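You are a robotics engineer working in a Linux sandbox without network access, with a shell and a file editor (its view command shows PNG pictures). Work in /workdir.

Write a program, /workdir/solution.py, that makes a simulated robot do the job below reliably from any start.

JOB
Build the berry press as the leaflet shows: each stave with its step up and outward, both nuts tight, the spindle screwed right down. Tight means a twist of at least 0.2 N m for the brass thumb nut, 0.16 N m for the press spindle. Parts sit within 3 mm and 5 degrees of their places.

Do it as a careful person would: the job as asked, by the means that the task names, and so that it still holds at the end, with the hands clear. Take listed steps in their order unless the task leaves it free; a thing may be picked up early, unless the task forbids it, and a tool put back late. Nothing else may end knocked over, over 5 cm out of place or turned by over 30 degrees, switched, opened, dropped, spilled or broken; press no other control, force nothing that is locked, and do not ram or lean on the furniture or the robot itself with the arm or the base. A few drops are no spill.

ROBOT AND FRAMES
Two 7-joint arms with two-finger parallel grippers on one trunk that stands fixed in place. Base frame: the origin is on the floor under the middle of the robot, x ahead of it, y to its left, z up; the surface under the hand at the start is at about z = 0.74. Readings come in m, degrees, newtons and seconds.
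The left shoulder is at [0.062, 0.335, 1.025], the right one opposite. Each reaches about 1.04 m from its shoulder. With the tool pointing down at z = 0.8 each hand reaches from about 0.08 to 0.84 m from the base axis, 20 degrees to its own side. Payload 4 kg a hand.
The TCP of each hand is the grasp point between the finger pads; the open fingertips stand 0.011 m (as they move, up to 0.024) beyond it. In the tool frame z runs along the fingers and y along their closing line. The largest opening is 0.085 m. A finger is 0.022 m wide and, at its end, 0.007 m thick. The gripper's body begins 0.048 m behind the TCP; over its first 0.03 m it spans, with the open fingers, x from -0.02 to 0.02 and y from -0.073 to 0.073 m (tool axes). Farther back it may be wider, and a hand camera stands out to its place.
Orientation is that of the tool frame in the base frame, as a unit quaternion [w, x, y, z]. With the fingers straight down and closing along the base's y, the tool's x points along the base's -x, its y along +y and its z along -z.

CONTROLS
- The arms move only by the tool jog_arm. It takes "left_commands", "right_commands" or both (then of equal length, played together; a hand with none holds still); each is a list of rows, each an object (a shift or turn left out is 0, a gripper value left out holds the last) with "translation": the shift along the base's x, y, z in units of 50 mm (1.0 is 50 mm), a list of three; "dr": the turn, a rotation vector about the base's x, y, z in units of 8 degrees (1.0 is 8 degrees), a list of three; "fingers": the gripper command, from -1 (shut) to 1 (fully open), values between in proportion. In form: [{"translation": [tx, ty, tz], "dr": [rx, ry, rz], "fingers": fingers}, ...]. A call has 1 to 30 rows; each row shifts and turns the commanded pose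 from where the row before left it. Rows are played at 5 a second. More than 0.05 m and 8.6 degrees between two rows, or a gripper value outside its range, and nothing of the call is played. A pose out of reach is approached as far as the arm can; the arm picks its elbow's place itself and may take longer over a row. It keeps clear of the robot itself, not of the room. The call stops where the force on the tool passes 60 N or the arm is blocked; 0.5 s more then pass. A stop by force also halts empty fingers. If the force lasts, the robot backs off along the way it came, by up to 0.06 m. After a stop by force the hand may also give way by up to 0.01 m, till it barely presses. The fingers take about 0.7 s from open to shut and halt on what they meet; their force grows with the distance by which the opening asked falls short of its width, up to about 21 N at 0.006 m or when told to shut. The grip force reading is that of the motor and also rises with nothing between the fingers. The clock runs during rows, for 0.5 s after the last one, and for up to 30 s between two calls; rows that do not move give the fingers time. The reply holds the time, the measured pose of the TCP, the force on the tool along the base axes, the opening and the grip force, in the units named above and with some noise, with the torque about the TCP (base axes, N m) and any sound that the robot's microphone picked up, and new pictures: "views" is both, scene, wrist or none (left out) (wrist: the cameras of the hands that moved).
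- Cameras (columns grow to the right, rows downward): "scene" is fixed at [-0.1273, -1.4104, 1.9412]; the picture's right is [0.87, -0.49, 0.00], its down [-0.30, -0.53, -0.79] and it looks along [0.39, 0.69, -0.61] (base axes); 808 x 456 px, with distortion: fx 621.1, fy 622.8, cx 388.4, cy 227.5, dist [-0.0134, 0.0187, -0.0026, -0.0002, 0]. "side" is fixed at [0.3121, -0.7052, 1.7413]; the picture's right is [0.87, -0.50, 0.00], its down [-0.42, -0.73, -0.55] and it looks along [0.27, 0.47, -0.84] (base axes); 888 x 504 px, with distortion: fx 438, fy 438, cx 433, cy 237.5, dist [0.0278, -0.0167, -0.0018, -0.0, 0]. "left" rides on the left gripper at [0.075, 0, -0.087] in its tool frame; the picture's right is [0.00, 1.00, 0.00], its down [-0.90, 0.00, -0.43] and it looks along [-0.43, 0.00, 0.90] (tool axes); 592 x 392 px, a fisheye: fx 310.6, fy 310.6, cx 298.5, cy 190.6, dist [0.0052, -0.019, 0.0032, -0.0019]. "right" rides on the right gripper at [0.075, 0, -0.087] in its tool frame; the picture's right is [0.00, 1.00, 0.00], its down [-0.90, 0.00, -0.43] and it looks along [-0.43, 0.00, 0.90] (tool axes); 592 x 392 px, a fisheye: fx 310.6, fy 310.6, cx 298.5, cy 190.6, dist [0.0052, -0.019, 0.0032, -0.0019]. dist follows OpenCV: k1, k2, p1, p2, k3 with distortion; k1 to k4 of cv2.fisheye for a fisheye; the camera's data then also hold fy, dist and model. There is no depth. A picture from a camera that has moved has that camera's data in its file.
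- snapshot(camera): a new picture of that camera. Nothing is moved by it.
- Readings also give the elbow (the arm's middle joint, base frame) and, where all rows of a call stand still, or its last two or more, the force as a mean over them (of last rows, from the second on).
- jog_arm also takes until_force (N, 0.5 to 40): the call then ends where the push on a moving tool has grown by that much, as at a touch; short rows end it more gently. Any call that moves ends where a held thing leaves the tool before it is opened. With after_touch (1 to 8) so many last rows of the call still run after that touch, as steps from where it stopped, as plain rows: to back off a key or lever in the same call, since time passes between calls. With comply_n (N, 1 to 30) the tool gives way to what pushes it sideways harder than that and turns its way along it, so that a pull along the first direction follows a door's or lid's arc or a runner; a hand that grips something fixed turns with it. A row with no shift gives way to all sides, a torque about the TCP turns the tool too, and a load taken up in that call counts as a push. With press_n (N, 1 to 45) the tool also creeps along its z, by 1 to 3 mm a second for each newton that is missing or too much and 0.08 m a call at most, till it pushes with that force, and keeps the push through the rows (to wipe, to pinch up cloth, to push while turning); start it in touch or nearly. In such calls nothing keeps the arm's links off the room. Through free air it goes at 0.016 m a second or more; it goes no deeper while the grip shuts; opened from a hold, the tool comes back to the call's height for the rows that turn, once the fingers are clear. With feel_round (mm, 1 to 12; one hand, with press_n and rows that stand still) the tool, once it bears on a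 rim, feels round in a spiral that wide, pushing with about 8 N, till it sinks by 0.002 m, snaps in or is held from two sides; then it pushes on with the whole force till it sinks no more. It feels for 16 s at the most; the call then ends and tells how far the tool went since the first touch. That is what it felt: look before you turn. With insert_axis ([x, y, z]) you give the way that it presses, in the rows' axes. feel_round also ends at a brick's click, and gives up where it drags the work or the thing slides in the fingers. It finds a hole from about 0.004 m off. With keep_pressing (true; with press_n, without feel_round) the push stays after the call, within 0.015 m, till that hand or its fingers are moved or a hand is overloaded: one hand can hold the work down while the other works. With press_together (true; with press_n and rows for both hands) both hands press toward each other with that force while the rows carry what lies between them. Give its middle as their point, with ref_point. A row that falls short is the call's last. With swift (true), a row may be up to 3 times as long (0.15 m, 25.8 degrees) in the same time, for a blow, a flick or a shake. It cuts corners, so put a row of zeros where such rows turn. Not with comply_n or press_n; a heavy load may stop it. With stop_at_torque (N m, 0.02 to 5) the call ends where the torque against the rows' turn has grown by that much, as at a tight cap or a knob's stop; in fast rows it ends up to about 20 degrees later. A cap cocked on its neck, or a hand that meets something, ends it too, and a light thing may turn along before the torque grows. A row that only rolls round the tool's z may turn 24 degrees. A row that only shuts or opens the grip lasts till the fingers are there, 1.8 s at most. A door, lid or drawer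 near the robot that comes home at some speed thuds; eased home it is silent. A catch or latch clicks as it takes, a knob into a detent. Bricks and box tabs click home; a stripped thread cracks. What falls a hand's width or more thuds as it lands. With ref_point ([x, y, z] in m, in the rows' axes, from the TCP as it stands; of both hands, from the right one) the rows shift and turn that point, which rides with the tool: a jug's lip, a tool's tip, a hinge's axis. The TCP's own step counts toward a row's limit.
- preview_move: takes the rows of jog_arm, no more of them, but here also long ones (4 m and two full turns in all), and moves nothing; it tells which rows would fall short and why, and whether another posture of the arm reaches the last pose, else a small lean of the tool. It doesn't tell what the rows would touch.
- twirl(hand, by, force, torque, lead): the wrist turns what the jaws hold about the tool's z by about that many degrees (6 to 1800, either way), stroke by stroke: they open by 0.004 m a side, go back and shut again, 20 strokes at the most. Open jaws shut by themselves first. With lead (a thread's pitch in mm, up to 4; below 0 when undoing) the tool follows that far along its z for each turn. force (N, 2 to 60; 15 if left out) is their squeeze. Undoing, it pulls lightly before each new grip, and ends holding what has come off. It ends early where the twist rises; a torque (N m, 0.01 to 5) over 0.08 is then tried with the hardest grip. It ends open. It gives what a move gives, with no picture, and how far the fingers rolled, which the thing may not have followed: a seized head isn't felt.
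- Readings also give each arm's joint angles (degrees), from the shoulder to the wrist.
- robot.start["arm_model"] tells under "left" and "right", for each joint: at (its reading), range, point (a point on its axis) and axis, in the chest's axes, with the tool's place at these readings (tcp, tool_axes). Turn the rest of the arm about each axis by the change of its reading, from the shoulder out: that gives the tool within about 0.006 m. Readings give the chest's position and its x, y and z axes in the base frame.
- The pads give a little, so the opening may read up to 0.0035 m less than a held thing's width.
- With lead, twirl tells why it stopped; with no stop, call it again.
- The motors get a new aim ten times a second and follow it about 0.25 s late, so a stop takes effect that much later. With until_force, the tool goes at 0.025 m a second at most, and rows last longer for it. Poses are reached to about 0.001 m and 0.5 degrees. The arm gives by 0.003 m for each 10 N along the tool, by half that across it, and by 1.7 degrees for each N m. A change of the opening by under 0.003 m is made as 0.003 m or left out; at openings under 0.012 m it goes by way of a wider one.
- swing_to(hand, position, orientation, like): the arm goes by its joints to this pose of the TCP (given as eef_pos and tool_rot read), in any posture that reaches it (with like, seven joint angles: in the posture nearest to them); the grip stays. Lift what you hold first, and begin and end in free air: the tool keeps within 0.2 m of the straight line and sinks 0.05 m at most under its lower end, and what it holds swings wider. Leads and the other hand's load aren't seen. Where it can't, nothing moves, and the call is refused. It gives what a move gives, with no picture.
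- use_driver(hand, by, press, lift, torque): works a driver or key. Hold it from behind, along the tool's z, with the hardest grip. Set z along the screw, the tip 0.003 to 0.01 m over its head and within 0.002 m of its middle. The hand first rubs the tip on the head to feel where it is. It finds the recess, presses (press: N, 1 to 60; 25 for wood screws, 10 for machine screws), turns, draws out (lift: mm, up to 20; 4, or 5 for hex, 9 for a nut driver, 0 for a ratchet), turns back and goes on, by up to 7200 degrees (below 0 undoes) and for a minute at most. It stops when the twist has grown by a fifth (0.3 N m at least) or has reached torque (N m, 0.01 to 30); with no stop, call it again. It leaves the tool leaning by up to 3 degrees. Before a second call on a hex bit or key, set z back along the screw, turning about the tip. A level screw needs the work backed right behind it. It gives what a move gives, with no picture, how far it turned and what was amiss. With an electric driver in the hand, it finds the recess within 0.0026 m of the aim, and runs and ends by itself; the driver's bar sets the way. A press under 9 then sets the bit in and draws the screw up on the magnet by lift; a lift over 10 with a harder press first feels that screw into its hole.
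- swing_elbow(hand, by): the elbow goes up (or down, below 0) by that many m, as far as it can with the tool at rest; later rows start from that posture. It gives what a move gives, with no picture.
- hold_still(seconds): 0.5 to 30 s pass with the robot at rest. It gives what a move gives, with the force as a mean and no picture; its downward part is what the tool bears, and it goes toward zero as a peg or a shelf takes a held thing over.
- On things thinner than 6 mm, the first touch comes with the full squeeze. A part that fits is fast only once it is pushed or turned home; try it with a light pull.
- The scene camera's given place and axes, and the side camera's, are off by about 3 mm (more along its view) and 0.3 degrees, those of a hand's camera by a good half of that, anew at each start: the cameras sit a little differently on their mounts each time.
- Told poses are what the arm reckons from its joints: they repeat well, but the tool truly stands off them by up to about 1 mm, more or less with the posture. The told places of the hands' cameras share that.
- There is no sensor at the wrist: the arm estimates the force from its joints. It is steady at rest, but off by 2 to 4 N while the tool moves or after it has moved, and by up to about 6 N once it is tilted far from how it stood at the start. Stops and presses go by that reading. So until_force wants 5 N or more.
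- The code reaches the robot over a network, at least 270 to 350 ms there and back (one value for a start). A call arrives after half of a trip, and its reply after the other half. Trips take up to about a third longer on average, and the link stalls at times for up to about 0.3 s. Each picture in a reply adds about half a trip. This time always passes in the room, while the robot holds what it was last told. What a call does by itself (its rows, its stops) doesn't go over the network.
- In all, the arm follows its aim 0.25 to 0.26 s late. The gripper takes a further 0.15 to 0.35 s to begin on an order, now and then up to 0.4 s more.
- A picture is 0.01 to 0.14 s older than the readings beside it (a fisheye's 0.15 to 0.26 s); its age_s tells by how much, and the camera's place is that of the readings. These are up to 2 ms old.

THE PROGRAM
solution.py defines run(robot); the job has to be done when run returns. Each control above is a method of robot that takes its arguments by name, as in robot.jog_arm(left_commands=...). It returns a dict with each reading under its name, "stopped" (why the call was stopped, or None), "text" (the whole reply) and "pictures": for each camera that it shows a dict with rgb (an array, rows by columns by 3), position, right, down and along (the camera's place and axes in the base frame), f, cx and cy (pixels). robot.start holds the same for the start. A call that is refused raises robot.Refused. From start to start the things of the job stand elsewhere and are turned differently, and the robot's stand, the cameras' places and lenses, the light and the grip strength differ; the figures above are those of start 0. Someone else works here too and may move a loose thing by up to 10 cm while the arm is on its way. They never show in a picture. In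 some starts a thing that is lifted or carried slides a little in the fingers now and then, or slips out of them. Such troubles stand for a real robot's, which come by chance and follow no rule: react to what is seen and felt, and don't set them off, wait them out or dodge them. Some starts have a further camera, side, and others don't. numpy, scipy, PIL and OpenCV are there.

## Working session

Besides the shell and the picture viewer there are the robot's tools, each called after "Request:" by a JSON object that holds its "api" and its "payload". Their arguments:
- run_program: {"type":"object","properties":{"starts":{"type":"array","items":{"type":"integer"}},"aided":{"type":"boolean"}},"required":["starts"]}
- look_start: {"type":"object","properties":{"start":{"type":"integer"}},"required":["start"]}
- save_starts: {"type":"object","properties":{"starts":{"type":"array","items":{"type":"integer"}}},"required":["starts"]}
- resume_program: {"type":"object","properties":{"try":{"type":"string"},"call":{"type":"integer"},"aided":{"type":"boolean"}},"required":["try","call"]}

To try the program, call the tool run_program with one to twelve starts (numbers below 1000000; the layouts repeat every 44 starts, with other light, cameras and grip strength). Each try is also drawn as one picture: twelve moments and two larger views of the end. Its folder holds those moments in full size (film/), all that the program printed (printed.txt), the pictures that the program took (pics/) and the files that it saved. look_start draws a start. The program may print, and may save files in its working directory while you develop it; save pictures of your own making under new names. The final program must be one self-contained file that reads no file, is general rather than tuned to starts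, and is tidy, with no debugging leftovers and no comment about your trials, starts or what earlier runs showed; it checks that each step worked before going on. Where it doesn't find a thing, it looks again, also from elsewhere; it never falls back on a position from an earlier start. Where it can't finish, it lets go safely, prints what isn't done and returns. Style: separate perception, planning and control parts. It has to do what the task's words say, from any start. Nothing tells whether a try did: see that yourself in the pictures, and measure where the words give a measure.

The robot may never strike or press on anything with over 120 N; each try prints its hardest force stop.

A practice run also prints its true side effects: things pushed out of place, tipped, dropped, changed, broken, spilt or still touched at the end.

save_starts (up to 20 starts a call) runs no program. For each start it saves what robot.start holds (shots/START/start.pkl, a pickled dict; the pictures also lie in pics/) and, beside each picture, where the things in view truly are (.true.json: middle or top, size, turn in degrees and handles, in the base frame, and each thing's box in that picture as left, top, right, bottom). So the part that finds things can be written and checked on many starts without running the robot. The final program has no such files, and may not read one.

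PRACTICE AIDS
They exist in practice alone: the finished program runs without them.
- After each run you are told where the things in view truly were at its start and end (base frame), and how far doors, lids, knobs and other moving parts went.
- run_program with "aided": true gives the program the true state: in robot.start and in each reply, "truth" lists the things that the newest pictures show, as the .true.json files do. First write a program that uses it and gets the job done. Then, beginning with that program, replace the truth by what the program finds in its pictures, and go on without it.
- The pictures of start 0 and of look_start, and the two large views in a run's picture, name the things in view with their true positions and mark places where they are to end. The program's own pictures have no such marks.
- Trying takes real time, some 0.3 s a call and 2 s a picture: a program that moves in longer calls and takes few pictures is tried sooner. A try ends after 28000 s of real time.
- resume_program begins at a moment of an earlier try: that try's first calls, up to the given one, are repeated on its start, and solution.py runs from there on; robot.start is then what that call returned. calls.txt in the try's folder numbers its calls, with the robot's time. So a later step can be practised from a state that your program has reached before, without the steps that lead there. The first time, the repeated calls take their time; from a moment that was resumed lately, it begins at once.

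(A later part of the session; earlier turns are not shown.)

```bash
cd /workdir; cat src/f_control.py; cat mk.sh; ls dev dev/h; cat dev/h/*.py | head -150
```

```text
# =====================================================================================
# Control
# =====================================================================================

ROW_SHIFT, ROW_TURN, MAX_ROWS = 0.05, 8.0, 30
BRISK, STEADY, SLOW, CREEP = 0.04, 0.02, 0.006, 0.002


def quaternion(pose):
    x, y, z, w = Rotation.from_matrix(pose[:3, :3]).as_quat()
    return [float(w), float(x), float(y), float(z)]


def rows_along(start, poses):
    """Rows through the poses and the pose where they end. The robot reads three decimals,
    so each row makes up for the rounding of the one before."""
    rows, now = [], start
    for pose in poses:
        shift = np.round((pose[:3, 3] - now[:3, 3]) / ROW_SHIFT, 3)
        turn = np.round(rotation_between(now, pose) / ROW_TURN, 3)
        rows.append({"translation": shift.tolist(), "dr": turn.tolist()})
        now = frame(now[:3, 3] + shift * ROW_SHIFT) @ turned(turn * ROW_TURN) @ frame(-now[:3, 3]) @ now
    return rows, now


def finger_row(opening):
    return {"fingers": float(np.clip(2 * opening / MAX_OPENING - 1, -1, 1))}


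class Link:
    """The robot and its latest readings."""

    def __init__(self, robot):
        self.robot, self.readings = robot, robot.start

    def call(self, control, **arguments):
        try:
            reply = getattr(self.robot, control)(**arguments)
        except self.robot.Refused as refusal:
            raise Trouble(f"{control} was refused: {refusal}") from None
        if "left_eef_pos" in reply:
            self.readings = reply
        return reply


class Hand:
    """One arm with its gripper and camera.

    `aim` is the pose that it was last told; `load` is the thing that it holds, in the tool frame.
    """

    def __init__(self, link, side):
        self.link, self.side = link, side
        self.aim = self.pose
        self.mount = np.eye(4)
        self.load, self.load_name, self.grip = None, None, None

    def reading(self, name):
        return self.link.readings[f"{self.side}_{name}"]

    @property
    def pose(self):
        w, x, y, z = self.reading("tool_rot")
        pose = frame(self.reading("eef_pos"))
        pose[:3, :3] = Rotation.from_quat([x, y, z, w]).as_matrix()
        return pose

    @property
    def opening(self):
        return self.reading("grip_width")

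    @property
    def force(self):
        return np.array(self.reading("wrist_force"))

    @property
    def body(self):
        """The gripper with its load, in the tool frame."""
        return joined(gripper(np.eye(4), self.opening), *([self.load] if self.load else []))

    @property
    def carried(self):
        """The load where it is in the room."""
        return self.load.at(self.pose @ self.load.pose)

    def pose_for(self, goal):
        """The tool's pose that brings the load to this goal."""
        return goal @ inverse(self.load.pose)

    def spans(self, width):
        """Whether the shut fingers have something of this width between them."""
        return max(0.0012, width - 0.004) < self.opening < width + 0.003

    @property
    def empty(self):
        """Whether the shut fingers have met each other."""
        return self.opening < 0.0012

    def play(self, rows, **options):
        return self.link.call("jog_arm", **{f"{self.side}_commands": rows}, **options)

    def follow(self, poses, **options):
        """Goes through the poses, one row each. Gives the reason if the arm stopped early."""
        for first in range(0, len(poses), MAX_ROWS):
            rows, end = rows_along(self.aim, poses[first:first + MAX_ROWS])
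            reply = self.play(rows, **options)
            self.aim = self.pose if reply["stopped"] or "press_n" in options else end
            if reply["stopped"]:
                return reply["stopped"]
        return None

    def go(self, *targets, pace=BRISK, **options):
        """Moves in straight lines from target to target."""
        poses, start = [], self.aim
        for target in targets:
            poses += line_between(self.side, start, target, pace)
            start = target
        return self.follow(poses, **options)

    def move(self, *targets, pace=BRISK):
        """Moves through free air, and makes sure that the hand arrives."""
        for _ in range(2):
            start = self.aim
            stopped = self.go(*targets, pace=pace)
            if stopped:
                raise Trouble(f"the {self.side} hand {stopped}")
            miss = place_of(self.pose) - place_of(self.aim)
            if np.linalg.norm(miss) < 0.0035 and np.linalg.norm(rotation_between(self.pose, self.aim)) < 2:
                self.aim = shifted(self.aim, miss * 0.5 * (gap(start, self.aim) > 0.1))
                return
            self.aim, targets = self.pose, targets[-1:]
        raise Trouble(f"the {self.side} hand falls short of its aim")

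    def settle(self, target, point=(0, 0, 0), tolerance=0.0004, span=0.0):
        """Trims the aim till a point in the tool frame, and all within a level `span` of it,
        is at the place that it has at `target`."""
        for _ in range(4):
            here = apply(self.pose, point)
            miss, turn = here - apply(target, point), rotation_between(target, self.pose)[2] * (span > 0)
            if np.linalg.norm(miss * (1, 1, 0.4)) + span * abs(math.radians(turn)) < tolerance:
                return
            self.go(frame(here - miss * (0.9, 0.9, 0.6), -0.9 * turn) @ frame(-here) @ self.aim)

    def touch(self, way, force=6.0, pace=CREEP):
        """Shifts the hand by `way` or till it meets something. True if it did."""
        start, along = self.aim, unit(np.asarray(way, float))
        stopped = self.go(shifted(start, way), pace=pace, until_force=force)
        if stopped and "row's line" in stopped:
            self.aim = shifted(start, along * (along @ (place_of(self.pose) - place_of(start))))
        return bool(stopped)

    def swing(self, target):
        """Takes the arm to the target in a posture with the elbow up and the wrist unwound."""
        self.link.call("swing_to", hand=self.side, position=place_of(target).tolist(),
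                       orientation=quaternion(target), like=easy_joints(self.side, target))
        self.aim = target

    def roll(self, by, pace, pitch=0.0, **options):
        """Rolls the tool clockwise, following a thread of this pitch. Gives the reason if it stopped early."""
        angles = np.linspace(0, by, math.ceil(abs(by) / pace) + 1)[1:]
        return self.follow([self.aim @ frame((0, 0, pitch * angle / 360), angle) for angle in angles], **options)

    def twirl(self, by, pitch, torque):
        """Screws a nut on, stroke by stroke, and unwinds the open hand. True if the twist has risen to the torque."""
        reply = self.link.call("twirl", hand=self.side, by=float(by), lead=1000 * pitch, torque=torque)
        self.aim = self.pose
        self.roll(self.reading("joint angles")[6] * (-1 if self.side == "left" else 1), 20)
        return "torque" in (reply["stopped"] or "")

    def twist(self):
        """The torque about the vertical that the tool feels at rest."""
        return self.rest(4)[f"{self.side}_ft_torque"][2]

    def rest(self, rows=2, **options):
        return self.play([{}] * rows, **options)

    def set_opening(self, opening):
        self.play([finger_row(opening)])

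    def look(self):
        reply = self.rest(views="wrist")
        return View(reply["pictures"][self.side], place_of(self.pose), self.opening, self.mount)
#!/bin/bash
# usage: mk.sh [RUN:START step] [LAST]
cd /workdir; : > /tmp/opt.py
if [ -n "$1" ] && [ "$1" != "-" ]; then d=$(printf %03d ${1%:*})_start${1#*:}; echo "RESUME=('$d','$2')" >> /tmp/opt.py; echo $d $(grep -h "saved $2 " runs/$d/log.txt | tail -1); fi
[ -n "$3" ] && echo "LAST=$3" >> /tmp/opt.py
python3 build.py dev/dbg.py dev/h/common.py dev/h/full.py /tmp/opt.py $EXTRA; python3 -m pyflakes dev/core.py 2>/dev/null
dev:
bench.py
bench2.py
cal0.py
col.py
core.py
dbg.py
det.py
dims.py
e1.py
e2.py
e3.py
e4.py
ed.py
h
h5.npy
hunt.py
kin0.py
m1.py
m2.py
off.py
plan.py
rep.sh
scenes.pkl
sup.py
t.py
t1.py
t2.py
t3.py
t4.py
t5.py
t6.py
truth.pkl
util.py
vu.py
xlib.py

dev/h:
common.py
dropdata.py
dropfn.py
drops.py
full.py
p1.py
p10.py
p11.py
p12.py
p13.py
p14.py
p15.py
p16.py
p17.py
p18.py
p19.py
p2.py
p20.py
p21.py
p22.py
p23.py
p24.py
p3.py
p4.py
p5.py
p6.py
p7.py
p8.py
p9.py
q1.py
r1.py
x.py
import time,os
def tb(link,*names):
    r=link.call('snapshot',camera='scene')
    print([(t['centre'],t['yaw'],t['tilt']) for t in r.get('truth',[]) if any(n in t['name'] for n in names)])
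def view_pose(point,yaw,h,back=0.03):
    return tool_pose(np.array([point[0],point[1],h])-back*heading(yaw),yaw)
CALLS=[0]; JOB=[None]; LOG=open('log.txt','w'); T0=time.time()
def log(*a): print('[%d]'%CALLS[0],*a,file=LOG,flush=True)
def say(*a): print('[%d]'%CALLS[0],*a); log(*a)
_call=Link.call
def call(self,control,**k):
    CALLS[0]+=1
    r=_call(self,control,**k)
    if r.get('stopped') and 'as much as was asked' not in r['stopped']: log('STOP',control,r['stopped'])
    if r.get('sound') or 'sound' in r['text'] or 'heard' in r['text']: log('SOUND',[l for l in r['text'].split('\n') if 'sound' in l or 'heard' in l])
    return r
Link.call=call
_look=Hand.look
def look(self):
    v=_look(self); j=JOB[0]; _n[0]=CALLS[0]-1
    keep(v,self.side[0],(j.scene.others()+[h.carried if h is not self else h.load.at(v.tool@h.load.pose) for h in j.hands.values() if h.load]) if j else [])
    return v
Hand.look=look
_fit=fit_pose
def fit_pose(thing,views,*a,**k):
    f=_fit(thing,views,*a,**k); log('fit',thing.kind,dps(thing.pose,f.pose),'%.2f'%f.support,f.count); return f
_touch=Hand.touch
def touch(self,way,*a,**k):
    z=self.pose[2,3]; r=_touch(self,way,*a,**k); log('touch',np.round(np.array(way)*1000,1),r,'went %.1f'%(1000*(self.pose[2,3]-z)),ps(self.carried.pose) if self.load else ps(self.pose),self.force); return r
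Hand.touch=touch
def save(job,tag):
    d=dict(calls=CALLS[0],things={n:(t.kind,t.pose) for n,t in job.scene.things.items()},
           hands={s:dict(aim=h.aim,mount=h.mount,load=h.load and (h.load.kind,h.load.pose),name=h.load_name,grip=h.grip and h.grip.__dict__) for s,h in job.hands.items()},
           scene={k:v for k,v in job.scene.__dict__.items() if k!='things'},
           job={k:v for k,v in job.__dict__.items() if k not in('link','hands','scene')})
    pickle.dump(d,open('s_%s.pkl'%tag,'wb')); log('saved',tag,'clock',job.link.readings['clock'],'real %.0f'%(time.time()-T0))
def restore(job,run,tag):
    import glob
    d=pickle.load(open('/workdir/runs/%s/s_%s.pkl'%(run,tag),'rb')); CALLS[0]=d['calls']; JOB[0]=job
    job.scene.things={n:Thing(k,p) for n,(k,p) in d['things'].items()}; job.scene.__dict__.update(d['scene']); job.__dict__.update(d['job'])
    for s,e in d['hands'].items():
        h=job.hands[s]; h.aim,h.mount,h.load_name=e['aim'],e['mount'],e['name']; h.load=e['load'] and Thing(*e['load'])
        if e['grip']: h.grip=Grip.__new__(Grip); h.grip.__dict__.update(e['grip'])
def held_fit(job,hand,free=(0.002,0.002,0.002,3,3,3),z=0.012):
    v=hand.look()
    t=hand.load.at(v.tool@hand.load.pose)
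    f=fit_outline(t,[v],free,job.scene.others(),CONTRAST.get(t.kind),(8,4,3,2),v.tool@frame((0,0,z)))
    return v,f
def txt(r): say(r['text'][:r['text'].find('clock')] if 'clock' in r['text'] else r['text'], r.get('stopped'))
def brief(r): return {k:v for k,v in r.items() if k not in('text','pictures','truth') and not k.startswith(('left','right','chest'))}
def nutz(hand,base,y,guess):
    v=hand.look()
    n=Thing('nut',base.pose@frame((0,y,ROD_TOP+guess)),[Tube(0.0128,(0.001,0.0135),'brass')])
    f=fit_outline(n,[v],(0.0003,0.0003,0.006,0,0,0),(),None,(8,5,3,2)); z=f.pose[2,3]-TABLE_Z-ROD_TOP; say('nut z %.1f %.2f'%(z*1000,f.support)); return z
def spfit(job,hands,guess,free=(0.001,0.001,0.005,2,2,8)):
    vs=[h.look() for h in hands]
    f=fit_outline(Thing('spindle',guess),vs,free,job.scene.others('spindle'),None,(10,6,4,3,2)); say('spindle',ps(f.pose),'%.2f'%f.support); return f.pose
_js2=Job.steps
def _data(job):
    rnd=random.Random(int(1e4*job.scene['rack'].pose[0,3])); s=rnd.random()
    plan=[('stave','pan',PAN_SLOTS[k],0.107,sh) for k,sh in zip((6,7,8,9,0,1),(0.9,0.8,0.7,0.55,0.3,0.1))] if MODE=='staves' else \
         [('hoop','pan',frame((0,0,0.093)),0.03,0),('post','base',ON_BASE@RODS[0],0.18,0),('stamp','pan',frame((0,0,PAN_PLATE)),0.093,0),('beam','base',ON_BASE@frame((0,0,POST_HEIGHT),90),0.056,0),
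          ('post','base',ON_BASE@RODS[1],0.18,0),('nut','base',RODS[0]@frame((0,0,THREAD_TOP)),0.036,0),('nut','base',RODS[1]@frame((0,0,THREAD_TOP)),0.036,0),('spindle','base',frame((0,0,0.174)),0.03,0)]
    for kind,ref,place,rise,share in plan:
        share=share+rnd.uniform(-0.05,0.05) if share else rnd.uniform(0.3,0.9)
        try:
            name=job.nearest([n for n in LOOSE if kind_of(n)==kind])
            hand,place=job.obtain(name,ref,place,rise)
            drop_on_way(job,hand,raised(hand.pose_for(job.scene[ref].pose@place),rise),share)
            p=np.array([*hand.carried.pose[:2,3],TABLE_Z+0.02]); hand.load=None
            job.look_round(hand,p,0.3,(-60,0,60)); log('LOOKED'); truths(job)
        except Trouble as t:
            for h in job.hands.values():
                if h.empty: h.load=None
            job.clear_hands()
    job.survey(); truths(job); save(job,'data')
def _js3(self): return _js2(self)+[('data',lambda:_data(self))]
Job.steps=_js3
import random
def drop_on_way(job,hand,target,share):
    poses,start=[],hand.aim
    for t in route(hand.side,hand.aim,target,hand.body,job.surroundings(hand)):
        poses+=line_between(hand.side,start,t,BRISK); start=t
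    total=gap(hand.aim,target); k=next(i for i,p in enumerate(poses) if gap(hand.aim,p)>=share*total-1e-6); k=min(k,29)
    rows,end=rows_along(hand.aim,poses[:k+1]); w=min(0.085,hand.opening+0.014)
    for r in rows[max(0,k-1):]: r.update(finger_row(w))
    r=hand.play(rows); hand.aim=hand.pose
    log('DROP',hand.load_name,'share %.2f'%share,ps(hand.carried.pose),r['stopped'])
    hand.rest(3); hand.set_opening(0)
import random
RATE=globals().get('RATE',0.15); _R=[None]
_co=Worker.close_on
def close_on(self,hand,name,grip):
    _co(self,hand,name,grip)
    if _R[0] is None: _R[0]=random.Random(int(1e4*self.link.robot.start['left_eef_pos'][0])+CALLS[0]+globals().get('SEED',0))
    r=_R[0]; rate=RATE*(0.6 if 'stave' in name else 1.4)
    hand.doom=(r.uniform(0.01,0.03) if r.random()<0.2 else r.uniform(0.03,0.45)) if r.random()<rate else None
Worker.close_on=close_on
_fo=Hand.follow
def follow(self,poses,**o):
    if not self.load or getattr(self,'doom',None) is None or o: return _fo(self,poses,**o)
    d=np.cumsum([np.linalg.norm(place_of(b)-place_of(a)) for a,b in zip([self.aim,*poses],poses)])
    if not len(d) or d[-1]<self.doom:
        self.doom-=d[-1] if len(d) else 0; return _fo(self,poses,**o)
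    k=int(np.argmax(d>=self.doom)); self.doom=None
    if k>25: _fo(self,poses[:k-5]); poses=poses[k-5:]; k=5
    rows,end=rows_along(self.aim,poses[:k+1])
    for r in rows[max(0,k-1):]: r.update(finger_row(min(0.085,self.opening+0.012)))
    r=self.play(rows); self.aim=self.pose
    log('DROP',self.load_name,ps(self.carried.pose),r['stopped'])
    self.rest(3); self.set_opening(0)
    return 'dropped it (harness)'
Hand.follow=follow
import traceback
RESUME=None; LAST=99
fit_pose=_fit
def _wrap(name):
    f=globals()[name]
    def g(thing,views,*a,**k):
        r=f(thing,views,*a,**k); log(name,thing.kind,len(views),dps(thing.pose,r.pose),'%.2f'%r.support,r.count,'<'+sys._getframe(1).f_code.co_name); return r
    globals()[name]=g
import sys
for _n_ in ('locate','locate_held','locate_on_axis','locate_hanging'): _wrap(_n_)
_pr=presence
def presence(t,*a):
    r=_pr(t,*a); log('presence',t.kind,'%.2f'%r); return r
_cal=calibrate_mount
def calibrate_mount(*a):
    m,p=_cal(*a); log('mount',dps(np.eye(4),m),ps(p)); return m,p
_take=Worker.close_on
def close_on(self,hand,name,grip):
    log('grip',name,hand.side,ps(hand.aim),'lean%.0f'%(180-tilt_of(hand.aim))); _take(self,hand,name,grip); log('opening',hand.opening)
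Worker.close_on=close_on
_tw=Hand.twirl
def twirl(self,by,*a):
    r=_tw(self,by,*a); log('twirl',round(by),r,{k:v for k,v in brief(self.link.readings).items()}); return r
Hand.twirl=twirl
_ts=Hand.twist
def twist(self):
    r=_ts(self); log('twist',r); return r
Hand.twist=twist
_up=Scene.update
def update(self,survey):
    old={n:t.pose for n,t in self.things.items()}; _up(self,survey)
    log('survey',' '.join('%s%s'%(n,ps(t.pose)) for n,t in self.things.items() if (n not in old and 'stave' not in n) or (n in old and gap(old[n],t.pose)>0.001)),'MISSING',[n for n in LOOSE if n not in self.things])
Scene.update=update
_ti=Trouble.__init__
def _init(self,*a):
    Exception.__init__(self,*a); log('TROUBLE',*a,'<',' '.join(f.name for f in traceback.extract_stack()[-6:-1]))
Trouble.__init__=_init
```

```bash
cd /workdir; cat dev/vu.py; cat dev/rep.sh; cat dev/ed.py; cat dev/bench2.py; cat dev/plan.py
```

```text
import sys; sys.path.insert(0,'/workdir/dev'); sys.path.insert(0,'/workdir')
from core import *
import core, glob, pickle, json, os
from mont import mont
exec(open('/workdir/dev/dbg.py').read())
def lv(f):
    d=pickle.load(open(f,'rb'))
    if 'reading' in d:
        r=d['reading']; side=min(('left','right'),key=lambda s:np.linalg.norm(np.array(r[s+'_eef_pos'])-d['position']))
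        w,x,y,z=r[side+'_tool_rot']; T=frame(r[side+'_eef_pos']); T[:3,:3]=Rotation.from_quat([x,y,z,w]).as_matrix()
        return View(d,T[:3,3],r[side+'_grip_width'])
    v=View.__new__(View); v.__dict__.update(d); v.rgb=v.rgb.astype(np.float32); v._free=None
    if 'told' in d: v.tool[:3,:3]=d['told'][:3,:3]@CAMERA[:3,:3].T
    v.things=[Thing(k,p) for k,p in d['things'] if k in SHAPES]; v.name=f
    for k,val in getattr(View,'DEFAULTS',{}).items(): v.__dict__.setdefault(k,val)
    return v
def sv(s,side):
    r=pickle.load(open(f'/workdir/shots/{s}/start.pkl','rb'))
    w,x,y,z=r[side+'_tool_rot']; T=frame(r[side+'_eef_pos']); T[:3,:3]=Rotation.from_quat([x,y,z,w]).as_matrix()
    return View(r['pictures'][side],T[:3,3],r[side+'_grip_width'])
def draw(v,things=None,s=2,box=None,mask=False,others=(),g=1.0):
    things=getattr(v,'things',[]) if things is None else things
    im=(255*(v.rgb[:,:,::-1]/255)**g).astype(np.uint8)
    im=cv2.resize(im,None,fx=s,fy=s,interpolation=cv2.INTER_CUBIC)
    if mask:
        m=cv2.resize(v.free,None,fx=s,fy=s)>0.5; e=m^cv2.erode(m.astype(np.uint8),np.ones((3,3))).astype(bool); im[e]=(255,255,0)
    for t in things:
        P,_=visible_outline(t,v,others)
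        if t.kind=='pan': P=np.vstack([P,apply(t.pose,PAN_HOLES)])
        for u in (v.project(P)+0.5)*s-0.5: cv2.circle(im,(int(round(u[0]*8)),int(round(u[1]*8))),5,(255,0,255),-1,cv2.LINE_AA,3)
    if box is not None:
        if np.ndim(box[0])==1:
            c=v.project(np.array(box[0])); w=box[1]; h=box[2] if len(box)>2 else w; box=(c[0]-w,c[1]-h,c[0]+w,c[1]+h)
        x0,y0=int(box[0]*s),int(box[1]*s); W,H=int((box[2]-box[0])*s),int((box[3]-box[1])*s); B=1500
        im=cv2.copyMakeBorder(im,B,B,B,B,0)[y0+B:y0+B+H,x0+B:x0+B+W]
    return im
def show(ims,cols=3,out='v/a.png',labels=None): mont(ims,out,cols,1.0,labels)
def ortho(v,pose,half,res,z=0.0,hy=None):
    hy=half if hy is None else hy
    xs=np.arange(-half,half,res)+res/2; ys=np.arange(-hy,hy,res)+res/2
    X,Y=np.meshgrid(xs,-ys); P=apply(pose,np.stack([X,Y,np.full_like(X,z)],-1))
    u=v.project(P).astype(np.float32)
    return cv2.remap(v.rgb[:,:,::-1].astype(np.uint8),u,None,cv2.INTER_CUBIC)
def grid(im,half,res,step=0.01,hy=None):
    im=im.copy(); hy=half if hy is None else hy
    for x in np.arange(-int(half/step),int(half/step)+1)*step:
        for y in np.arange(-int(hy/step),int(hy/step)+1)*step:
            cv2.circle(im,(int(round(((x+half)/res-0.5)*8)),int(round(((hy-y)/res-0.5)*8))),8,(255,0,255) if (x or y) else (0,0,255),-1,cv2.LINE_AA,3)
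    return im
def fl(run,pat): return sorted(glob.glob(f'/workdir/runs/{run:03d}_*/v*{pat}*.pkl'))
os.chdir('/workdir')
def survey(s,run=None):
    d=sorted(glob.glob(f'/workdir/runs/{run or "03[89]"}_start{s}'))[-1]
    return [lv(f) for f in sorted(glob.glob(d+'/v*.pkl'))[:8]]
STARTS=[0,7,3,8,11,15,20,22,27,30,1,2,4,6]
def mosaic(vs,things=(),res=0.003,table=None):
    xs=np.arange(1.05,0.2,-res); ys=np.arange(0.8,-0.9,-res)
    X,Y=np.meshgrid(xs,ys,indexing='ij'); P=np.stack([X,Y,np.full_like(X,0.755)],-1)
    best=np.zeros(X.shape); im=np.zeros(X.shape+(3,))
    for v in vs:
        u=v.project(P); w=v.sample(v.free,u)/np.linalg.norm(P-v.eye,axis=-1); m=w>best; im[m]=v.sample(v.rgb,u)[m]; best[m]=w[m]
    im=np.ascontiguousarray(im[:,:,::-1].astype(np.uint8))
    px=lambda p:np.round(np.stack([(0.8-p[...,1])/res,(1.05-p[...,0])/res],-1)).astype(np.int32)
    for t in things:
        for s in t.solids: cv2.polylines(im,[cv2.convexHull(px(apply(t.pose@s.pose,s.surface(0.005))))],True,(255,0,255),1)
        if t.kind!='stave': cv2.putText(im,t.kind[:3],tuple(int(a) for a in px(place_of(t.pose))+(6,-6)),0,0.35,(0,255,255),1)
    if table is not None: cv2.polylines(im,[px(table)],True,(0,0,255),1)
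    return im
def at(run,n,s=''): return lv(glob.glob(f'/workdir/runs/{run:03d}_start{s or "*"}/v{n:03d}_*.pkl')[0])
def thing(v,kind,near=None):
    ts=[t for t in v.things if t.kind==kind]; return min(ts,key=lambda t:np.linalg.norm(place_of(t.pose)-(place_of(v.tool) if near is None else near)))
def rest(v,t): return [o for o in v.things if o is not t]
def sviews(run,s,n):
    """views of the survey that ended at call n"""
    fs=[f for f in sorted(glob.glob(f'/workdir/runs/{run:03d}_start{s}/v*.pkl'),key=lambda f:int(os.path.basename(f)[1:].split('_')[0])) if n-26<int(os.path.basename(f)[1:].split('_')[0])<=n]
    return [lv(f) for f in fs][-10:]
def state(run,s,tag):
    d=pickle.load(open(f'runs/{run:03d}_start{s}/s_{tag}.pkl','rb'))
    S=Scene(); S.things={n:Thing(k,p) for n,(k,p) in d['things'].items()}; S.__dict__.update(d['scene']); return S,d
#!/bin/bash
for d in /workdir/runs/$(printf %03d $1)_start${2:-*}; do echo "#### $(basename $d) $(grep saved $d/log.txt | tail -1)"; grep -E "TROUBLE|STOP|SOUND|MISSING \['|Error" $d/log.txt | grep -v "twirl the twist\|torque grew" | sed 's/< .*persist//; s/; the commanded pose is now the measured one//' | cut -c1-${W:-150} | head -${N:-25}; done
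def sub(f,a,b,n=1):
    import glob
    f=glob.glob('/workdir/src/%s_*.py'%f)[0] if len(f)==1 else f
    s=open(f).read(); assert s.count(a)>=1,(f,a); assert n!=1 or s.count(a)==1,('many',f,a); open(f,'w').write(s.replace(a,b))
def cut(f,a,b,new):
    import glob
    f=glob.glob('/workdir/src/%s_*.py'%f)[0]
    s=open(f).read(); i=s.index(a); j=s.index(b,i+1) if b else len(s); open(f,'w').write(s[:i]+new+s[j:])
from bench import *
import importlib.util
sp=importlib.util.spec_from_file_location('co','/tmp/core_old.py'); co=importlib.util.module_from_spec(sp); sp.loader.exec_module(co)
fn=sys.argv[1]; R=collections.defaultdict(list); seen=collections.Counter()
for r,s,n,k,by,sup in cases([int(a) for a in sys.argv[2:]],fn):
    seen[(s,k)]+=1
    if k in('stave','base') and seen[(s,k)]%4 and sup>0.5: continue
    try: v=at(r,n,s)
    except IndexError: continue
    t=thing(v,k,apply(v.tool,(0,0,0.05))) if fn=='locate' else [t for t in v.things if t.kind==k][-1]
    R[k].append((f'{r}_{s}:{n}',t.pose,[getattr(m,fn)(t,[v],rest(v,t)) for m in (co,core)]))
for k,L in R.items():
    S=np.array([[o.support for o in x[2]] for x in L]); D=np.array([1000*np.linalg.norm(place_of(x[2][1].pose)-place_of(x[2][0].pose)) for x in L])
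    print(k,len(L),'med',np.round(np.median(S,0),2),'p10',np.round(np.percentile(S,10,0),2),'count',np.median([[o.count for o in x[2]] for x in L],0),'dmed %.2f d90 %.2f'%(np.median(D),np.percentile(D,90)))
    for x,sv_,d in zip(L,S,D):
        if sv_[1]<0.45 or d>2.5: print('    ',x[0],np.round(sv_,2),*[dps(x[1],o.pose).replace('  ',' ').replace('  ',' ') for o in x[2]])
from vu import *
import time
ALL=pickle.load(open('dev/scenes.pkl','rb'))
def scene(s):
    S=Scene(); S.table=ALL[s][1]; n={}
    for k,p in ALL[s][0]:
        n[k]=n.get(k,0)+1; S.things[k+(' %d'%n[k] if k in('stave','post','nut') else '')]=Thing(k,p)
    return S
def gs(g,pose): T=pose@g.pose; return 'lean%.0f'%(180-tilt_of(T))
def move(S,name,clear,out):
    side,grip,goal=plan_move(S[name],S.obstacles(name),clear,S.table,[])
    out.append('%s>%s %s/%s (%.2f %.2f)'%(name,side[0],gs(grip,S[name].pose),gs(grip,goal),*goal[:2,3])); S[name].pose=goal
def fit(S,name,goals,rise,out,turn=0):
    for _ in range(3):
        th,pts=S[name],S.obstacles(name)
        pl=lambda s,g:choose_goal(s,g,goals,rise,pts,turn=turn)
        side,grip=choose_grip(th,fitting_grips(th.kind),pts,lambda s,g:pl(s,g)[1],[])
        if side:
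            i,c=pl(side,grip); c0=effort(side,th.pose@grip.pose)
            if max(c,c0)>0.5 or th.kind!='stave': out.append('%s:%s%s'%(name[:4],side[0],'(%.1f,%.1f)'%(c0,c) if max(c,c0)>0.5 else ''))
            th.pose=goals[i]; return
        move(S,name,np.zeros((0,3)),out)
    out.append('FAIL '+name)
if __name__=='__main__':
  ims=[]
  for s in [int(a) for a in sys.argv[1:]] or STARTS:
    t=time.time(); S=scene(s); out=[]
    try:
        site,names=choose_site(S); b=S['base']
        out.append('site %.2f %.2f turn %.0f'%(*site[:2,3],wrap(yaw_of(site)-yaw_of(b.pose))))
        clear=np.vstack([b.at(blend(b.pose,site,k)).surface() for k in (0.5,1)])
        for n in names: move(S,n,clear,out)
        g=plan_carry(b,site,S.obstacles('base')); out.append('carry '+' '.join(gs(x,b.pose) for x in g.values())); b.pose=site
        ims.append(mosaic(survey(s),S.others()))
        P=site@frame((0,0,BASE_TOP))
        fit(S,'pan',[P],0.03,out)
        for n,k in zip(STAVES,(3,4,5,6,7,8,9,0,1,2)): fit(S,n,[P@PAN_SLOTS[k]],0.1,out)
        fit(S,'hoop',turns_of(P@frame((0,0,0.093)),'hoop'),0.04,out); S['hoop'].pose=raised(S['hoop'].pose,-0.014)
        fit(S,'stamp',turns_of(P@frame((0,0,PAN_PLATE)),'stamp'),0.1,out)
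        for n,r in zip(POSTS,RODS): fit(S,n,turns_of(P@r,'post'),0.18,out)
        fit(S,'beam',turns_of(P@frame((0,0,POST_HEIGHT),90),'beam'),0.06,out)
        for n,r in zip(NUTS,RODS): fit(S,n,turns_of(site@r@frame((0,0,ROD_TOP)),'nut'),0.03,out)
        fit(S,'spindle',turns_of(site@frame((0,0,0.174)),"spindle"),0.03,out,-24)
    except Trouble as e: out.append('TROUBLE %s'%e)
    print(s,' | '.join(out),'%.0fs'%(time.time()-t),flush=True)
  show(ims[-12:],3)
```

```bash
cd /workdir; cat dev/h/full.py | tail -45; sed -n 95,291p src/c_vision.py
```

```text
    r=_tw(self,by,*a); log('twirl',round(by),r,{k:v for k,v in brief(self.link.readings).items()}); return r
Hand.twirl=twirl
_ts=Hand.twist
def twist(self):
    r=_ts(self); log('twist',r); return r
Hand.twist=twist
_up=Scene.update
def update(self,survey):
    old={n:t.pose for n,t in self.things.items()}; _up(self,survey)
    log('survey',' '.join('%s%s'%(n,ps(t.pose)) for n,t in self.things.items() if (n not in old and 'stave' not in n) or (n in old and gap(old[n],t.pose)>0.001)),'MISSING',[n for n in LOOSE if n not in self.things])
Scene.update=update
_ti=Trouble.__init__
def _init(self,*a):
    Exception.__init__(self,*a); log('TROUBLE',*a,'<',' '.join(f.name for f in traceback.extract_stack()[-6:-1]))
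Trouble.__init__=_init
_ji=Job.__init__
def _jinit(self,robot):
    _ji(self,robot); JOB[0]=self
    if RESUME: restore(self,*RESUME)
Job.__init__=_jinit
_steps=Job.steps
def _mk(job,k,title,step):
    def go():
        log('== step',k,title); step(); truths(job); save(job,str(k))
    return go
def _jsteps(self):
    return [(t,_mk(self,k,t,s)) for k,(t,s) in enumerate(_steps(self)) if (not RESUME or k>int(RESUME[1])) and k<=LAST]
Job.steps=_jsteps

def truths(job):
    if 'truth' not in job.link.robot.start: return
    T=job.link.call('snapshot',camera='scene').get('truth',[])
    log('TRUTH',[(t['name'],t.get('centre'),t.get('yaw'),t.get('tilt')) for t in T])
_hf=Hunt.find
def hfind(self):
    t0=time.time(); r=_hf(self); log('hunt',self.kind,len(self.views),'NONE' if r is None else ps(r.pose)+' mid '+str(np.round(middle_of(r),3)),'%.0fs'%(time.time()-t0)); return r
Hunt.find=hfind
_pm=plan_move
def plan_move(thing,*a):
    r=_pm(thing,*a); log('plan_move',thing.kind,ps(thing.pose),'->',r[0],ps(r[2])); return r
_sv=Worker.survey
def survey(self):
    _sv(self)
    if self.surveys>1: truths(self); save(self,'r%d'%self.surveys)
Worker.survey=survey
    def shows(self, points, things=()):
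        """Which of the points are in the picture and hidden by none of the things."""
        seen = self.sample(self.free, self.project(points)) > 0.99
        sight = points - self.eye
        short = 1 - 0.001 / np.linalg.norm(sight, axis=1)
        for thing in things:
            seen &= thing.entries(self.eye, sight).min(axis=0) > short
        return seen


def nudge(step):
    """A small change of pose from three shifts and a rotation vector."""
    return frame(step[:3]) @ turned(step[3:])


def visible_outline(thing, view, others):
    """Points on the thing's silhouette, about one for every two pixels of it, with their image normals pointing inward."""
    spacing = max(0.0012, 0.007 * np.linalg.norm(place_of(thing.pose) - view.eye))
    points, normals = [np.zeros((0, 3))], [np.zeros((0, 2))]
    for solid in thing.solids:
        place = thing.pose @ solid.pose
        rows = solid.outline(apply(inverse(place), view.eye), spacing) if solid.paint else []
        if not len(rows):
            continue
        point = apply(place, rows[:, 0])
        tangent, inward = rows[:, 1] @ place[:3, :3].T, rows[:, 2] @ place[:3, :3].T
        keep = view.shows(point - 0.0002 * inward, [thing, *others])
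        behind = thing.entries(view.eye, point - 0.0006 * inward - view.eye)
        for other, entry in zip(thing.solids, behind):
            if other is not solid and other.paint == solid.paint:
                keep &= ~np.isfinite(entry)
        pixel = view.project(point)
        along = view.project(point + 0.1 * spacing * tangent) - pixel
        normal = unit(np.stack([-along[:, 1], along[:, 0]], axis=1))
        normal *= np.where(np.sum(normal * (view.project(point + 1e-4 * inward) - pixel), axis=1) < 0, -1, 1)[:, None]
        counts = np.diff(np.cumsum(keep * np.minimum(2, 5 * np.linalg.norm(along, axis=1))).round(), prepend=0).astype(int)
        points.append(point.repeat(counts, axis=0))
        normals.append(normal.repeat(counts, axis=0))
    return np.vstack(points), np.vstack(normals)


def find_edges(view, pixels, normals, radius, contrast):
    """The strongest colour step along each normal: its offset in pixels and its strength."""
    offsets = np.arange(-radius - 1.5, radius + 1.75, 0.5)
    line = pixels[:, None] + offsets[None, :, None] * normals[:, None]
    along = np.stack([normals[:, 1], -normals[:, 0]], axis=1)[:, None]
    profile = sum(view.sample(view.rgb, line + t * along) for t in (-1, 0, 1)) / 3
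    change = profile[:, 4:] + profile[:, 3:-1] - profile[:, 1:-3] - profile[:, :-4]
    strength = np.linalg.norm(change, axis=2) / 2
    if contrast is not None:
        strength *= np.clip(3 * (change @ contrast) / (2 * strength + 1e-6), 0, 1)
    free = view.sample(view.free, line) > 0.99
    strength *= free[:, 4:] & free[:, :-4]
    offsets = offsets[2:-2]
    inner = strength[:, 1:-1]
    peaks = inner * ((inner >= strength[:, :-2]) & (inner > strength[:, 2:]))
    best = np.argmax(np.sqrt(peaks) * np.exp(-0.3 * (offsets[1:-1] / radius) ** 2), axis=1)
    rows = np.arange(len(pixels))
    a, b, c = strength[rows, best], strength[rows, best + 1], strength[rows, best + 2]
    fine = np.clip(0.5 * (a - c) / np.minimum(a - 2 * b + c, -1e-6), -0.5, 0.5)
    return offsets[best + 1] + 0.5 * fine, peaks[rows, best]


def spot_map(view, size, place):
    """How much each pixel looks like the middle of a dark spot of this size near the place."""
    sigma = max(0.9, 0.3 * view.focal[0] * size / np.linalg.norm(place - view.eye))
    grey = np.log(view.rgb.mean(axis=2) + 8)
    return cv2.GaussianBlur(grey, (0, 0), 2.2 * sigma) - cv2.GaussianBlur(grey, (0, 0), sigma)


def find_spots(view, points, size, radius):
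    """The pixel of a dark spot of this size near each point, and how distinct it is."""
    depth = spot_map(view, size, points.mean(axis=0))
    span = np.arange(-radius - 1, radius + 2)
    window = np.round(view.project(points))[:, None, None] + np.stack(np.meshgrid(span, span), axis=-1)
    values = view.sample(depth, window)
    rows = np.arange(len(points))
    i, j = np.unravel_index(values[:, 1:-1, 1:-1].reshape(len(points), -1).argmax(axis=1), (len(span) - 2,) * 2)
    i, j = i + 1, j + 1
    top = values[rows, i, j]
    fine, is_peak = [], np.ones(len(points), bool)
    for a, c in ((values[rows, i, j - 1], values[rows, i, j + 1]), (values[rows, i - 1, j], values[rows, i + 1, j])):
        fine.append(np.clip(0.5 * (a - c) / np.minimum(a - 2 * top + c, -1e-6), -0.5, 0.5))
        is_peak &= (top >= a) & (top >= c)
    return window[rows, i, j] + np.stack(fine, axis=1), top * is_peak


class Fit:
    """A fitted pose; support is the share of the expected marks that were found in their places."""

    def __init__(self, pose, support, count):
        self.pose, self.support, self.count = pose, support, count

    def good(self, support=0.5, count=12):
        return self.support >= support and self.count >= count


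def edge_marks(thing, view, others, radius, contrast):
    points, normals = visible_outline(thing, view, others)
    if not len(points):
        return points, normals, normals, np.zeros(0)
    pixels = view.project(points)
    offset, strength = find_edges(view, pixels, normals, radius, contrast)
    return points, pixels + offset[:, None] * normals, normals, np.clip((strength - 6) / 18, 0, 1)


def spot_marks(thing, view, others, radius, spots, size):
    points = apply(thing.pose, spots)
    points = points[view.shows(points + 0.0005 * thing.pose[:3, 2], [thing, *others])]
    if not len(points):
        return points, np.zeros((0, 2)), np.zeros((0, 2)), np.zeros(0)
    pixels, depth = find_spots(view, points, size, int(math.ceil(radius)))
    normals = np.repeat(np.eye(2), len(points), axis=0)
    return np.tile(points, (2, 1)), np.tile(pixels, (2, 1)), normals, np.tile(np.clip((depth - 0.015) / 0.03, 0, 1), 2)


def fit_pose(thing, views, freedom, marks, radii=(5, 3, 2), pivot=None):
    """Moves the thing till its marks lie where the pictures show them.

    `marks(thing, view, radius)` gives points, the pixels found for them, the directions in
    which these count, and weights. `freedom` is how far the thing may be expected to shift
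    and turn, along and about the axes of `pivot`.
    """
    pivot = thing.pose if pivot is None else pivot
    freedom, back = np.array(freedom, float), inverse(pivot)
    free, state = np.flatnonzero(freedom), np.zeros(6)
    support, count = 0.0, 0

    def motion(values):
        return pivot @ nudge(values * freedom) @ back

    for radius in radii:
        now = motion(state)
        found = [marks(thing.at(now @ thing.pose), view, radius) for view in views]
        weights = np.concatenate([f[3] for f in found])
        count = len(weights)
        if count < 4:
            break

        def misses(values):
            move = motion(values) @ inverse(now)
            return np.concatenate([np.sum((view.project(apply(move, points)) - pixels) * normals, axis=1)
                                   for view, (points, pixels, normals, _) in zip(views, found)])

        for scale in (0.6 * radius, 0.4 * radius, 0.25 * radius, 0.25 * radius):
            miss = misses(state)
            slopes = np.stack([(misses(state + 1e-3 * np.eye(6)[k]) - miss) / 1e-3 for k in free], axis=1)
            weighted = slopes * (weights / (1 + (miss / scale) ** 2) ** 2)[:, None]
            state[free] -= np.linalg.solve(weighted.T @ slopes + np.eye(len(free)), weighted.T @ miss + state[free])
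        support = float(np.mean((np.abs(misses(state)) < 1.0) & (weights > 0.2)))
    return Fit(motion(state) @ thing.pose, support / SMOOTH_SHARE.get(thing.kind, 1), count)


def fit_outline(thing, views, freedom, others=(), contrast=None, radii=(5, 3, 2), pivot=None):
    return fit_pose(thing, views, freedom, lambda t, v, r: edge_marks(t, v, others, r, contrast), radii, pivot)


def fit_holes(pan, views, freedom, others=(), radii=(3, 2), pivot=None):
    return fit_pose(pan, views, freedom, lambda t, v, r: spot_marks(t, v, others, r, PAN_HOLES, 0.003), radii, pivot)


def search_holes(pan, view):
    """The pan, shifted by up to 15 mm and turned by up to 24 degrees so that its holes fall on dark spots."""
    depth = np.clip(spot_map(view, 0.003, place_of(pan.pose)), -0.05, 0.08) * view.free
    span = np.arange(-0.015, 0.0151, 0.00075)
    shifts = np.stack(np.meshgrid(span, span, [0]), axis=-1).reshape(-1, 1, 3)
    turns = np.arange(-24, 25, 2)
    scores = np.array([view.sample(depth, view.project(apply(pan.pose, shifts + apply(frame(yaw=turn), PAN_HOLES)))).sum(axis=1)
                       for turn in turns])
    turn, shift = np.unravel_index(scores.argmax(), scores.shape)
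    return pan.at(pan.pose @ frame(shifts[shift, 0], turns[turn]))


def calibrate_mount(views, pan, others):
    """The camera's true seat on the hand, from views of the pan's holes with the hand turned."""
    seen = []
    for view in views:
        fit = fit_holes(search_holes(pan, view), [view], (0.004, 0.004, 0.002, 0, 0, 3), others)
        if fit.good(0.7, 40):
            points = apply(fit.pose, PAN_HOLES)
            shown = view.shows(points + 0.0005 * UP, [pan.at(fit.pose), *others])
            seen.append((view, PAN_HOLES[shown], find_spots(view, points[shown], 0.003, 2)[0]))
            pan = pan.at(frame((*fit.pose[:2, 3], pan.pose[2, 3]), yaw_of(fit.pose)))
    if len(seen) < 3:
        raise Trouble("the pan's holes were not seen well enough")
    spread = np.array([0.002, 0.002, 0.003, 0.2, 0.2, 0.2])

    def pan_pose(x):
        return pan.pose @ frame((x[6] * 0.001, x[7] * 0.001, 0), x[8])

    def misses(x):
        mount = nudge(x[:6] * spread)
        return np.concatenate([(view.project(apply(pan_pose(x), holes), view.tool @ CAMERA @ mount) - pixels).ravel()
                               for view, holes, pixels in seen] + [0.7 * x[:6]])

    best = least_squares(misses, least_squares(misses, np.zeros(9)).x, loss="soft_l1", f_scale=0.5).x
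    return nudge(best[:6] * spread), pan_pose(best)
```

```bash
cd /workdir; cat src/b_shapes.py | sed -n 1,123p; cat dev/t6.py; cat dev/bench.py | head -20
```

```text
# Each part's origin lies in the middle of its underside. The x axis points to the base's two
# close pins, along the pan's spout, to the side of a stave that has the step, and along the beam.
TABLE_Z = 0.74
BASE_TOP, PIN_HEIGHT = 0.028, 0.012
ROD_Y, THREAD_TOP, ROD_TOP = 0.1, 0.181, 0.192
PAN_RADIUS, PAN_WALL, PAN_HEIGHT, PAN_PLATE = 0.066, 0.004, 0.03, 0.022
SLOT_RADIUS, SLOT_FLOOR = 0.044, 0.004
STAVE_STEP, STAVE_LENGTH, TAB_MIDDLE = 0.075, 0.095, -0.0025
HOOP_RADIUS, HOOP_WALL, HOOP_HEIGHT = 0.0505, 0.004, 0.016
STAMP_HEIGHT = 0.097
POST_HEIGHT = 0.124
BEAM_HEIGHT = 0.022
NUT_HEIGHT = 0.016
BLOCK_HEIGHT = 0.036
SHAFT_LENGTH, BAR_Z, BAR_LENGTH, SPINDLE_LENGTH = 0.06, 0.0695, 0.055, 0.079

PINS = [(0.0706, -0.0135), (0.0706, 0.0135), (-0.051, -0.051), (-0.051, 0.051)]
PAN_HOLES = np.vstack([ring(r, PAN_PLATE, n, 90) for r, n in ((0.0084, 6), (0.0175, 12), (0.0266, 18))])
PAN_SLOTS = [frame(yaw=36 * k) @ frame((SLOT_RADIUS, 0, SLOT_FLOOR)) for k in range(10)]
RACK_SLOTS = [frame((x, y, 0.005)) for x in (0.026, -0.026) for y in (-0.084, -0.042, 0, 0.042, 0.084)]
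ALONG_X = turned((0, 90, 0))
ALONG_Y = turned((-90, 0, 0))

SHAPES = {
    "base": [Box((-0.08, 0.08), (-0.125, 0.125), (0.004, BASE_TOP - 0.0035), "wood")]
    + [Tube(0.004, (BASE_TOP, ROD_TOP - 0.001), "steel", pose=frame((0, y, 0))) for y in (-ROD_Y, ROD_Y)]
    + [Tube(0.004, (BASE_TOP, BASE_TOP + PIN_HEIGHT), pose=frame((x, y, 0))) for x, y in PINS]
    + [Box((-0.0765, 0.0765), (-0.1215, 0.1215), (0.02, BASE_TOP))],
    "pan": [Tube(PAN_RADIUS, (0, PAN_HEIGHT), "enamel", bore=PAN_RADIUS - PAN_WALL),
            Tube(0.053, (0, PAN_PLATE)), Tube(PAN_RADIUS - PAN_WALL, (0, 0.003)),
            Tube(0.0055, (PAN_RADIUS, 0.098), "white", pose=frame((0, 0, 0.012)) @ ALONG_X)],
    "stave": [Box((-0.006, 0.006), (-0.01, 0.01), (0, STAVE_STEP), "pale"),
              Box((-0.006, 0.001), (-0.01, 0.01), (STAVE_STEP, STAVE_LENGTH - 0.003), "pale"),
              Box((-0.006, -0.002), (-0.01, 0.01), (STAVE_LENGTH - 0.003, STAVE_LENGTH), "pale")],
    "hoop": [Tube(HOOP_RADIUS, (0, HOOP_HEIGHT), "green", bore=HOOP_RADIUS - HOOP_WALL)],
    "stamp": [Tube(0.036, (0, 0.012), "wood"), Tube(0.014, (0.012, STAMP_HEIGHT), "wood")],
    "post": [Tube(0.015, (0, POST_HEIGHT), "wood", bore=0.005)],
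    "beam": [Box((-0.12, 0.12), (-0.017, 0.017), (0, BEAM_HEIGHT), "green")],
    "nut": [Tube(0.013, (0.004, NUT_HEIGHT), "brass", bore=0.004), Tube(0.0075, (0, 0.004), "collar", bore=0.004)],
    "spindle": [Tube(0.006, (0, SHAFT_LENGTH), "steel"), Tube(0.0095, (SHAFT_LENGTH, SPINDLE_LENGTH), "steel"),
                Tube(0.0068, (-BAR_LENGTH / 2, BAR_LENGTH / 2), "black", pose=frame((0, 0, BAR_Z)) @ ALONG_Y)],
    "rack": [Box((-0.047, 0.047), (-0.106, 0.106), (0, 0.022), "dark")],
    "block": [Box((-0.0315, 0.0315), (-0.0315, 0.0315), (0, BLOCK_HEIGHT), "dark")],
    "leaflet": [Box((0, 0.3), (-0.21, 0.21), (-0.003, 0), "white", pose=turned((0, -60.5, 0))),
                Box((0.15, 0.152), (-0.21, 0.21), (0, 0.26)), Box((0, 0.18), (-0.21, 0.21), (0, 0.002))],
}


def middle_of(thing):
    points = thing.at(np.eye(4)).surface()
    return apply(thing.pose, (points.min(axis=0) + points.max(axis=0)) / 2)


def at_rest(kind, tilt, roll=0):
    """A part rolled about its z axis, tipped toward x and set on something level with its middle over the origin."""
    thing = Thing(kind, turned((0, tilt, 0)) @ frame(yaw=roll))
    return shifted(thing.pose, -np.array([*middle_of(thing)[:2], thing.surface()[:, 2].min()]))


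# How each kind can rest on something level; the usual way comes first.
REST_POSES = {kind: [np.eye(4)] for kind in SHAPES}
REST_POSES["stave"] += [at_rest("stave", 90, roll) for roll in (0, 90, 180, 270)]
REST_POSES["post"] += [at_rest("post", 90)]
REST_POSES["stamp"] += [at_rest("stamp", 104.5), at_rest("stamp", 180)]
REST_POSES["beam"] += [at_rest("beam", 90), at_rest("beam", 180)]
REST_POSES["nut"] += [at_rest("nut", 90), at_rest("nut", 180)]
REST_POSES["spindle"] = [frame((-0.04, 0, 0.006)) @ turned((0, 86.7, 0))]

LEDGE = Box((0.001, 0.006), (-0.01, 0.01), (STAVE_STEP, STAVE_STEP + 0.0001), "ledge")
BUSH = Tube(0.0125, (BEAM_HEIGHT, BEAM_HEIGHT + 0.0001), "brass", bore=0.006)
NUT_FACE = Tube(0.0122, (NUT_HEIGHT - 0.0001, NUT_HEIGHT), "brass", bore=0.005)
BEAM_HOLES = np.array([(-ROD_Y, 0, 0), (ROD_Y, 0, 0)])
RODS = [frame((0, y, 0)) for y in (ROD_Y, -ROD_Y)]
NUT_PITCH, SPINDLE_PITCH = 0.00125, 0.005
MAX_OPENING = 0.085


def filled_rack(pose):
    return joined(Thing("rack", pose), *(Thing("stave", pose @ slot) for slot in RACK_SLOTS))


def turns_of(pose, kind):
    """The poses in which a part looks and works just as at `pose`."""
    yaws = {"pan": (0,), "stave": (0,), "beam": (0, 180)}.get(kind, range(0, 360, 30))
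    return [pose @ frame(yaw=yaw) for yaw in yaws]


def fingertip(opening):
    """How far the fingertips stand beyond the TCP; they swing forward as they shut."""
    return math.sqrt(0.0575 ** 2 - (opening / 2 - 0.0057) ** 2) - 0.033


def gripper(pose, opening):
    return Thing("gripper", pose, gripper_solids(round(opening, 3)))


@functools.lru_cache(maxsize=None)
def gripper_solids(opening):
    """The hand in its tool frame; the first nine solids are those that its camera sees."""
    def link(start, end, half_width):
        dy, dz = end[0] - start[0], end[1] - start[1]
        place = frame((0, *start)) @ turned((-math.degrees(math.atan2(dy, dz)), 0, 0))
        return Box((-half_width, half_width), (-0.006, 0.006), (-0.005, math.hypot(dy, dz) + 0.005), pose=place)

    tip, pad = fingertip(opening), opening / 2
    crank = 0.8 * (1 - opening / MAX_OPENING)
    knuckle = (0.0306 + 0.0315 * math.cos(crank) + 0.0041 * math.sin(crank),
               -0.0835 + 0.0315 * math.sin(crank) - 0.0041 * math.cos(crank))
    solids = []
    for s in (-1, 1):
        solids += [Box((-0.011, 0.011), (s * pad, s * (pad + 0.0075)), (tip - 0.04, tip)),
                   link((s * 0.0132, -0.0775), (s * (pad + 0.0075), tip - 0.0445), 0.0195),
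                   link((s * (pad + 0.0075), tip - 0.0445), (s * (pad + 0.0255), tip - 0.051), 0.0135),
                   link((s * knuckle[0], knuckle[1]), (s * (pad + 0.0255), tip - 0.051), 0.0145)]
    solids += [Box((-0.02, 0.02), (-0.04, 0.04), (-0.1, -0.066)),
               Tube(0.0385, (-0.145, -0.095)),
               Box((-0.058, -0.03), (-0.018, 0.018), (-0.118, -0.08)),
               Box((0.062, 0.098), (-0.016, 0.016), (-0.115, -0.081)),
               Box((0.03, 0.077), (-0.046, 0.046), (-0.162, -0.14)),
               Tube(0.047, (-0.35, -0.145))]
    return solids
from vu import *
ims=[]
for r,s,n,k in ((59,19,700,'post'),(59,19,702,'post'),(59,19,715,'post'),(59,19,263,'stave'),(59,19,277,'stave')):
    v=at(r,n,s); t=[t for t in v.things if t.kind==k][-1]; f=locate_held(t,[v],rest(v,t)); ims.append(draw(v,[t.at(f.pose)],2,box=(200,110,400,350),others=rest(v,t)))
    print(n,v.opening,ps(inverse(v.tool)@t.pose))
    for dz in (0,0.004,0.008,0.012,0.016):
        f=locate_held(t.at(raised(t.pose,-dz)),[v],rest(v,t)); print('  ',dz,dps(t.pose,f.pose),'%.2f'%f.support,f.count)
show(ims,5)
from vu import *
import re,collections
def cases(runs,fn):
    for r in runs:
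      for f in sorted(glob.glob(f'/workdir/runs/{r:03d}_start*/log.txt')):
        s=int(f.split('start')[1].split('/')[0])
        for l in open(f):
            m=re.match(r'\[(\d+)\] (locate\w*) (\w+) (\d+) .* ([\d.]+) (\d+) <(\w+)',l)
            if m and m[2]==fn and m[4]=='1' and m[3]!='pan': yield r,s,int(m[1]),m[3],m[7],float(m[5])
old=core.find_edges
def make(W,G,off=12):
  def find_edges(view, pixels, normals, radius, contrast):
    offsets = np.arange(-radius - 1.5, radius + 1.75, 0.5)
    line = pixels[:, None] + offsets[None, :, None] * normals[:, None]
    along = np.stack([normals[:, 1], -normals[:, 0]], axis=1)[:, None]
    profile = sum(view.sample(view.rgb, line + t * along) for t in (-1, 0, 1)) / 3
    inside, outside = profile[:, 4:] + profile[:, 3:-1], profile[:, 1:-3] + profile[:, :-4]
    strength = np.linalg.norm(inside - outside, axis=2) / 2
    if contrast is not None:
        c = W if contrast is WARM else G if contrast is GREEN else contrast
```

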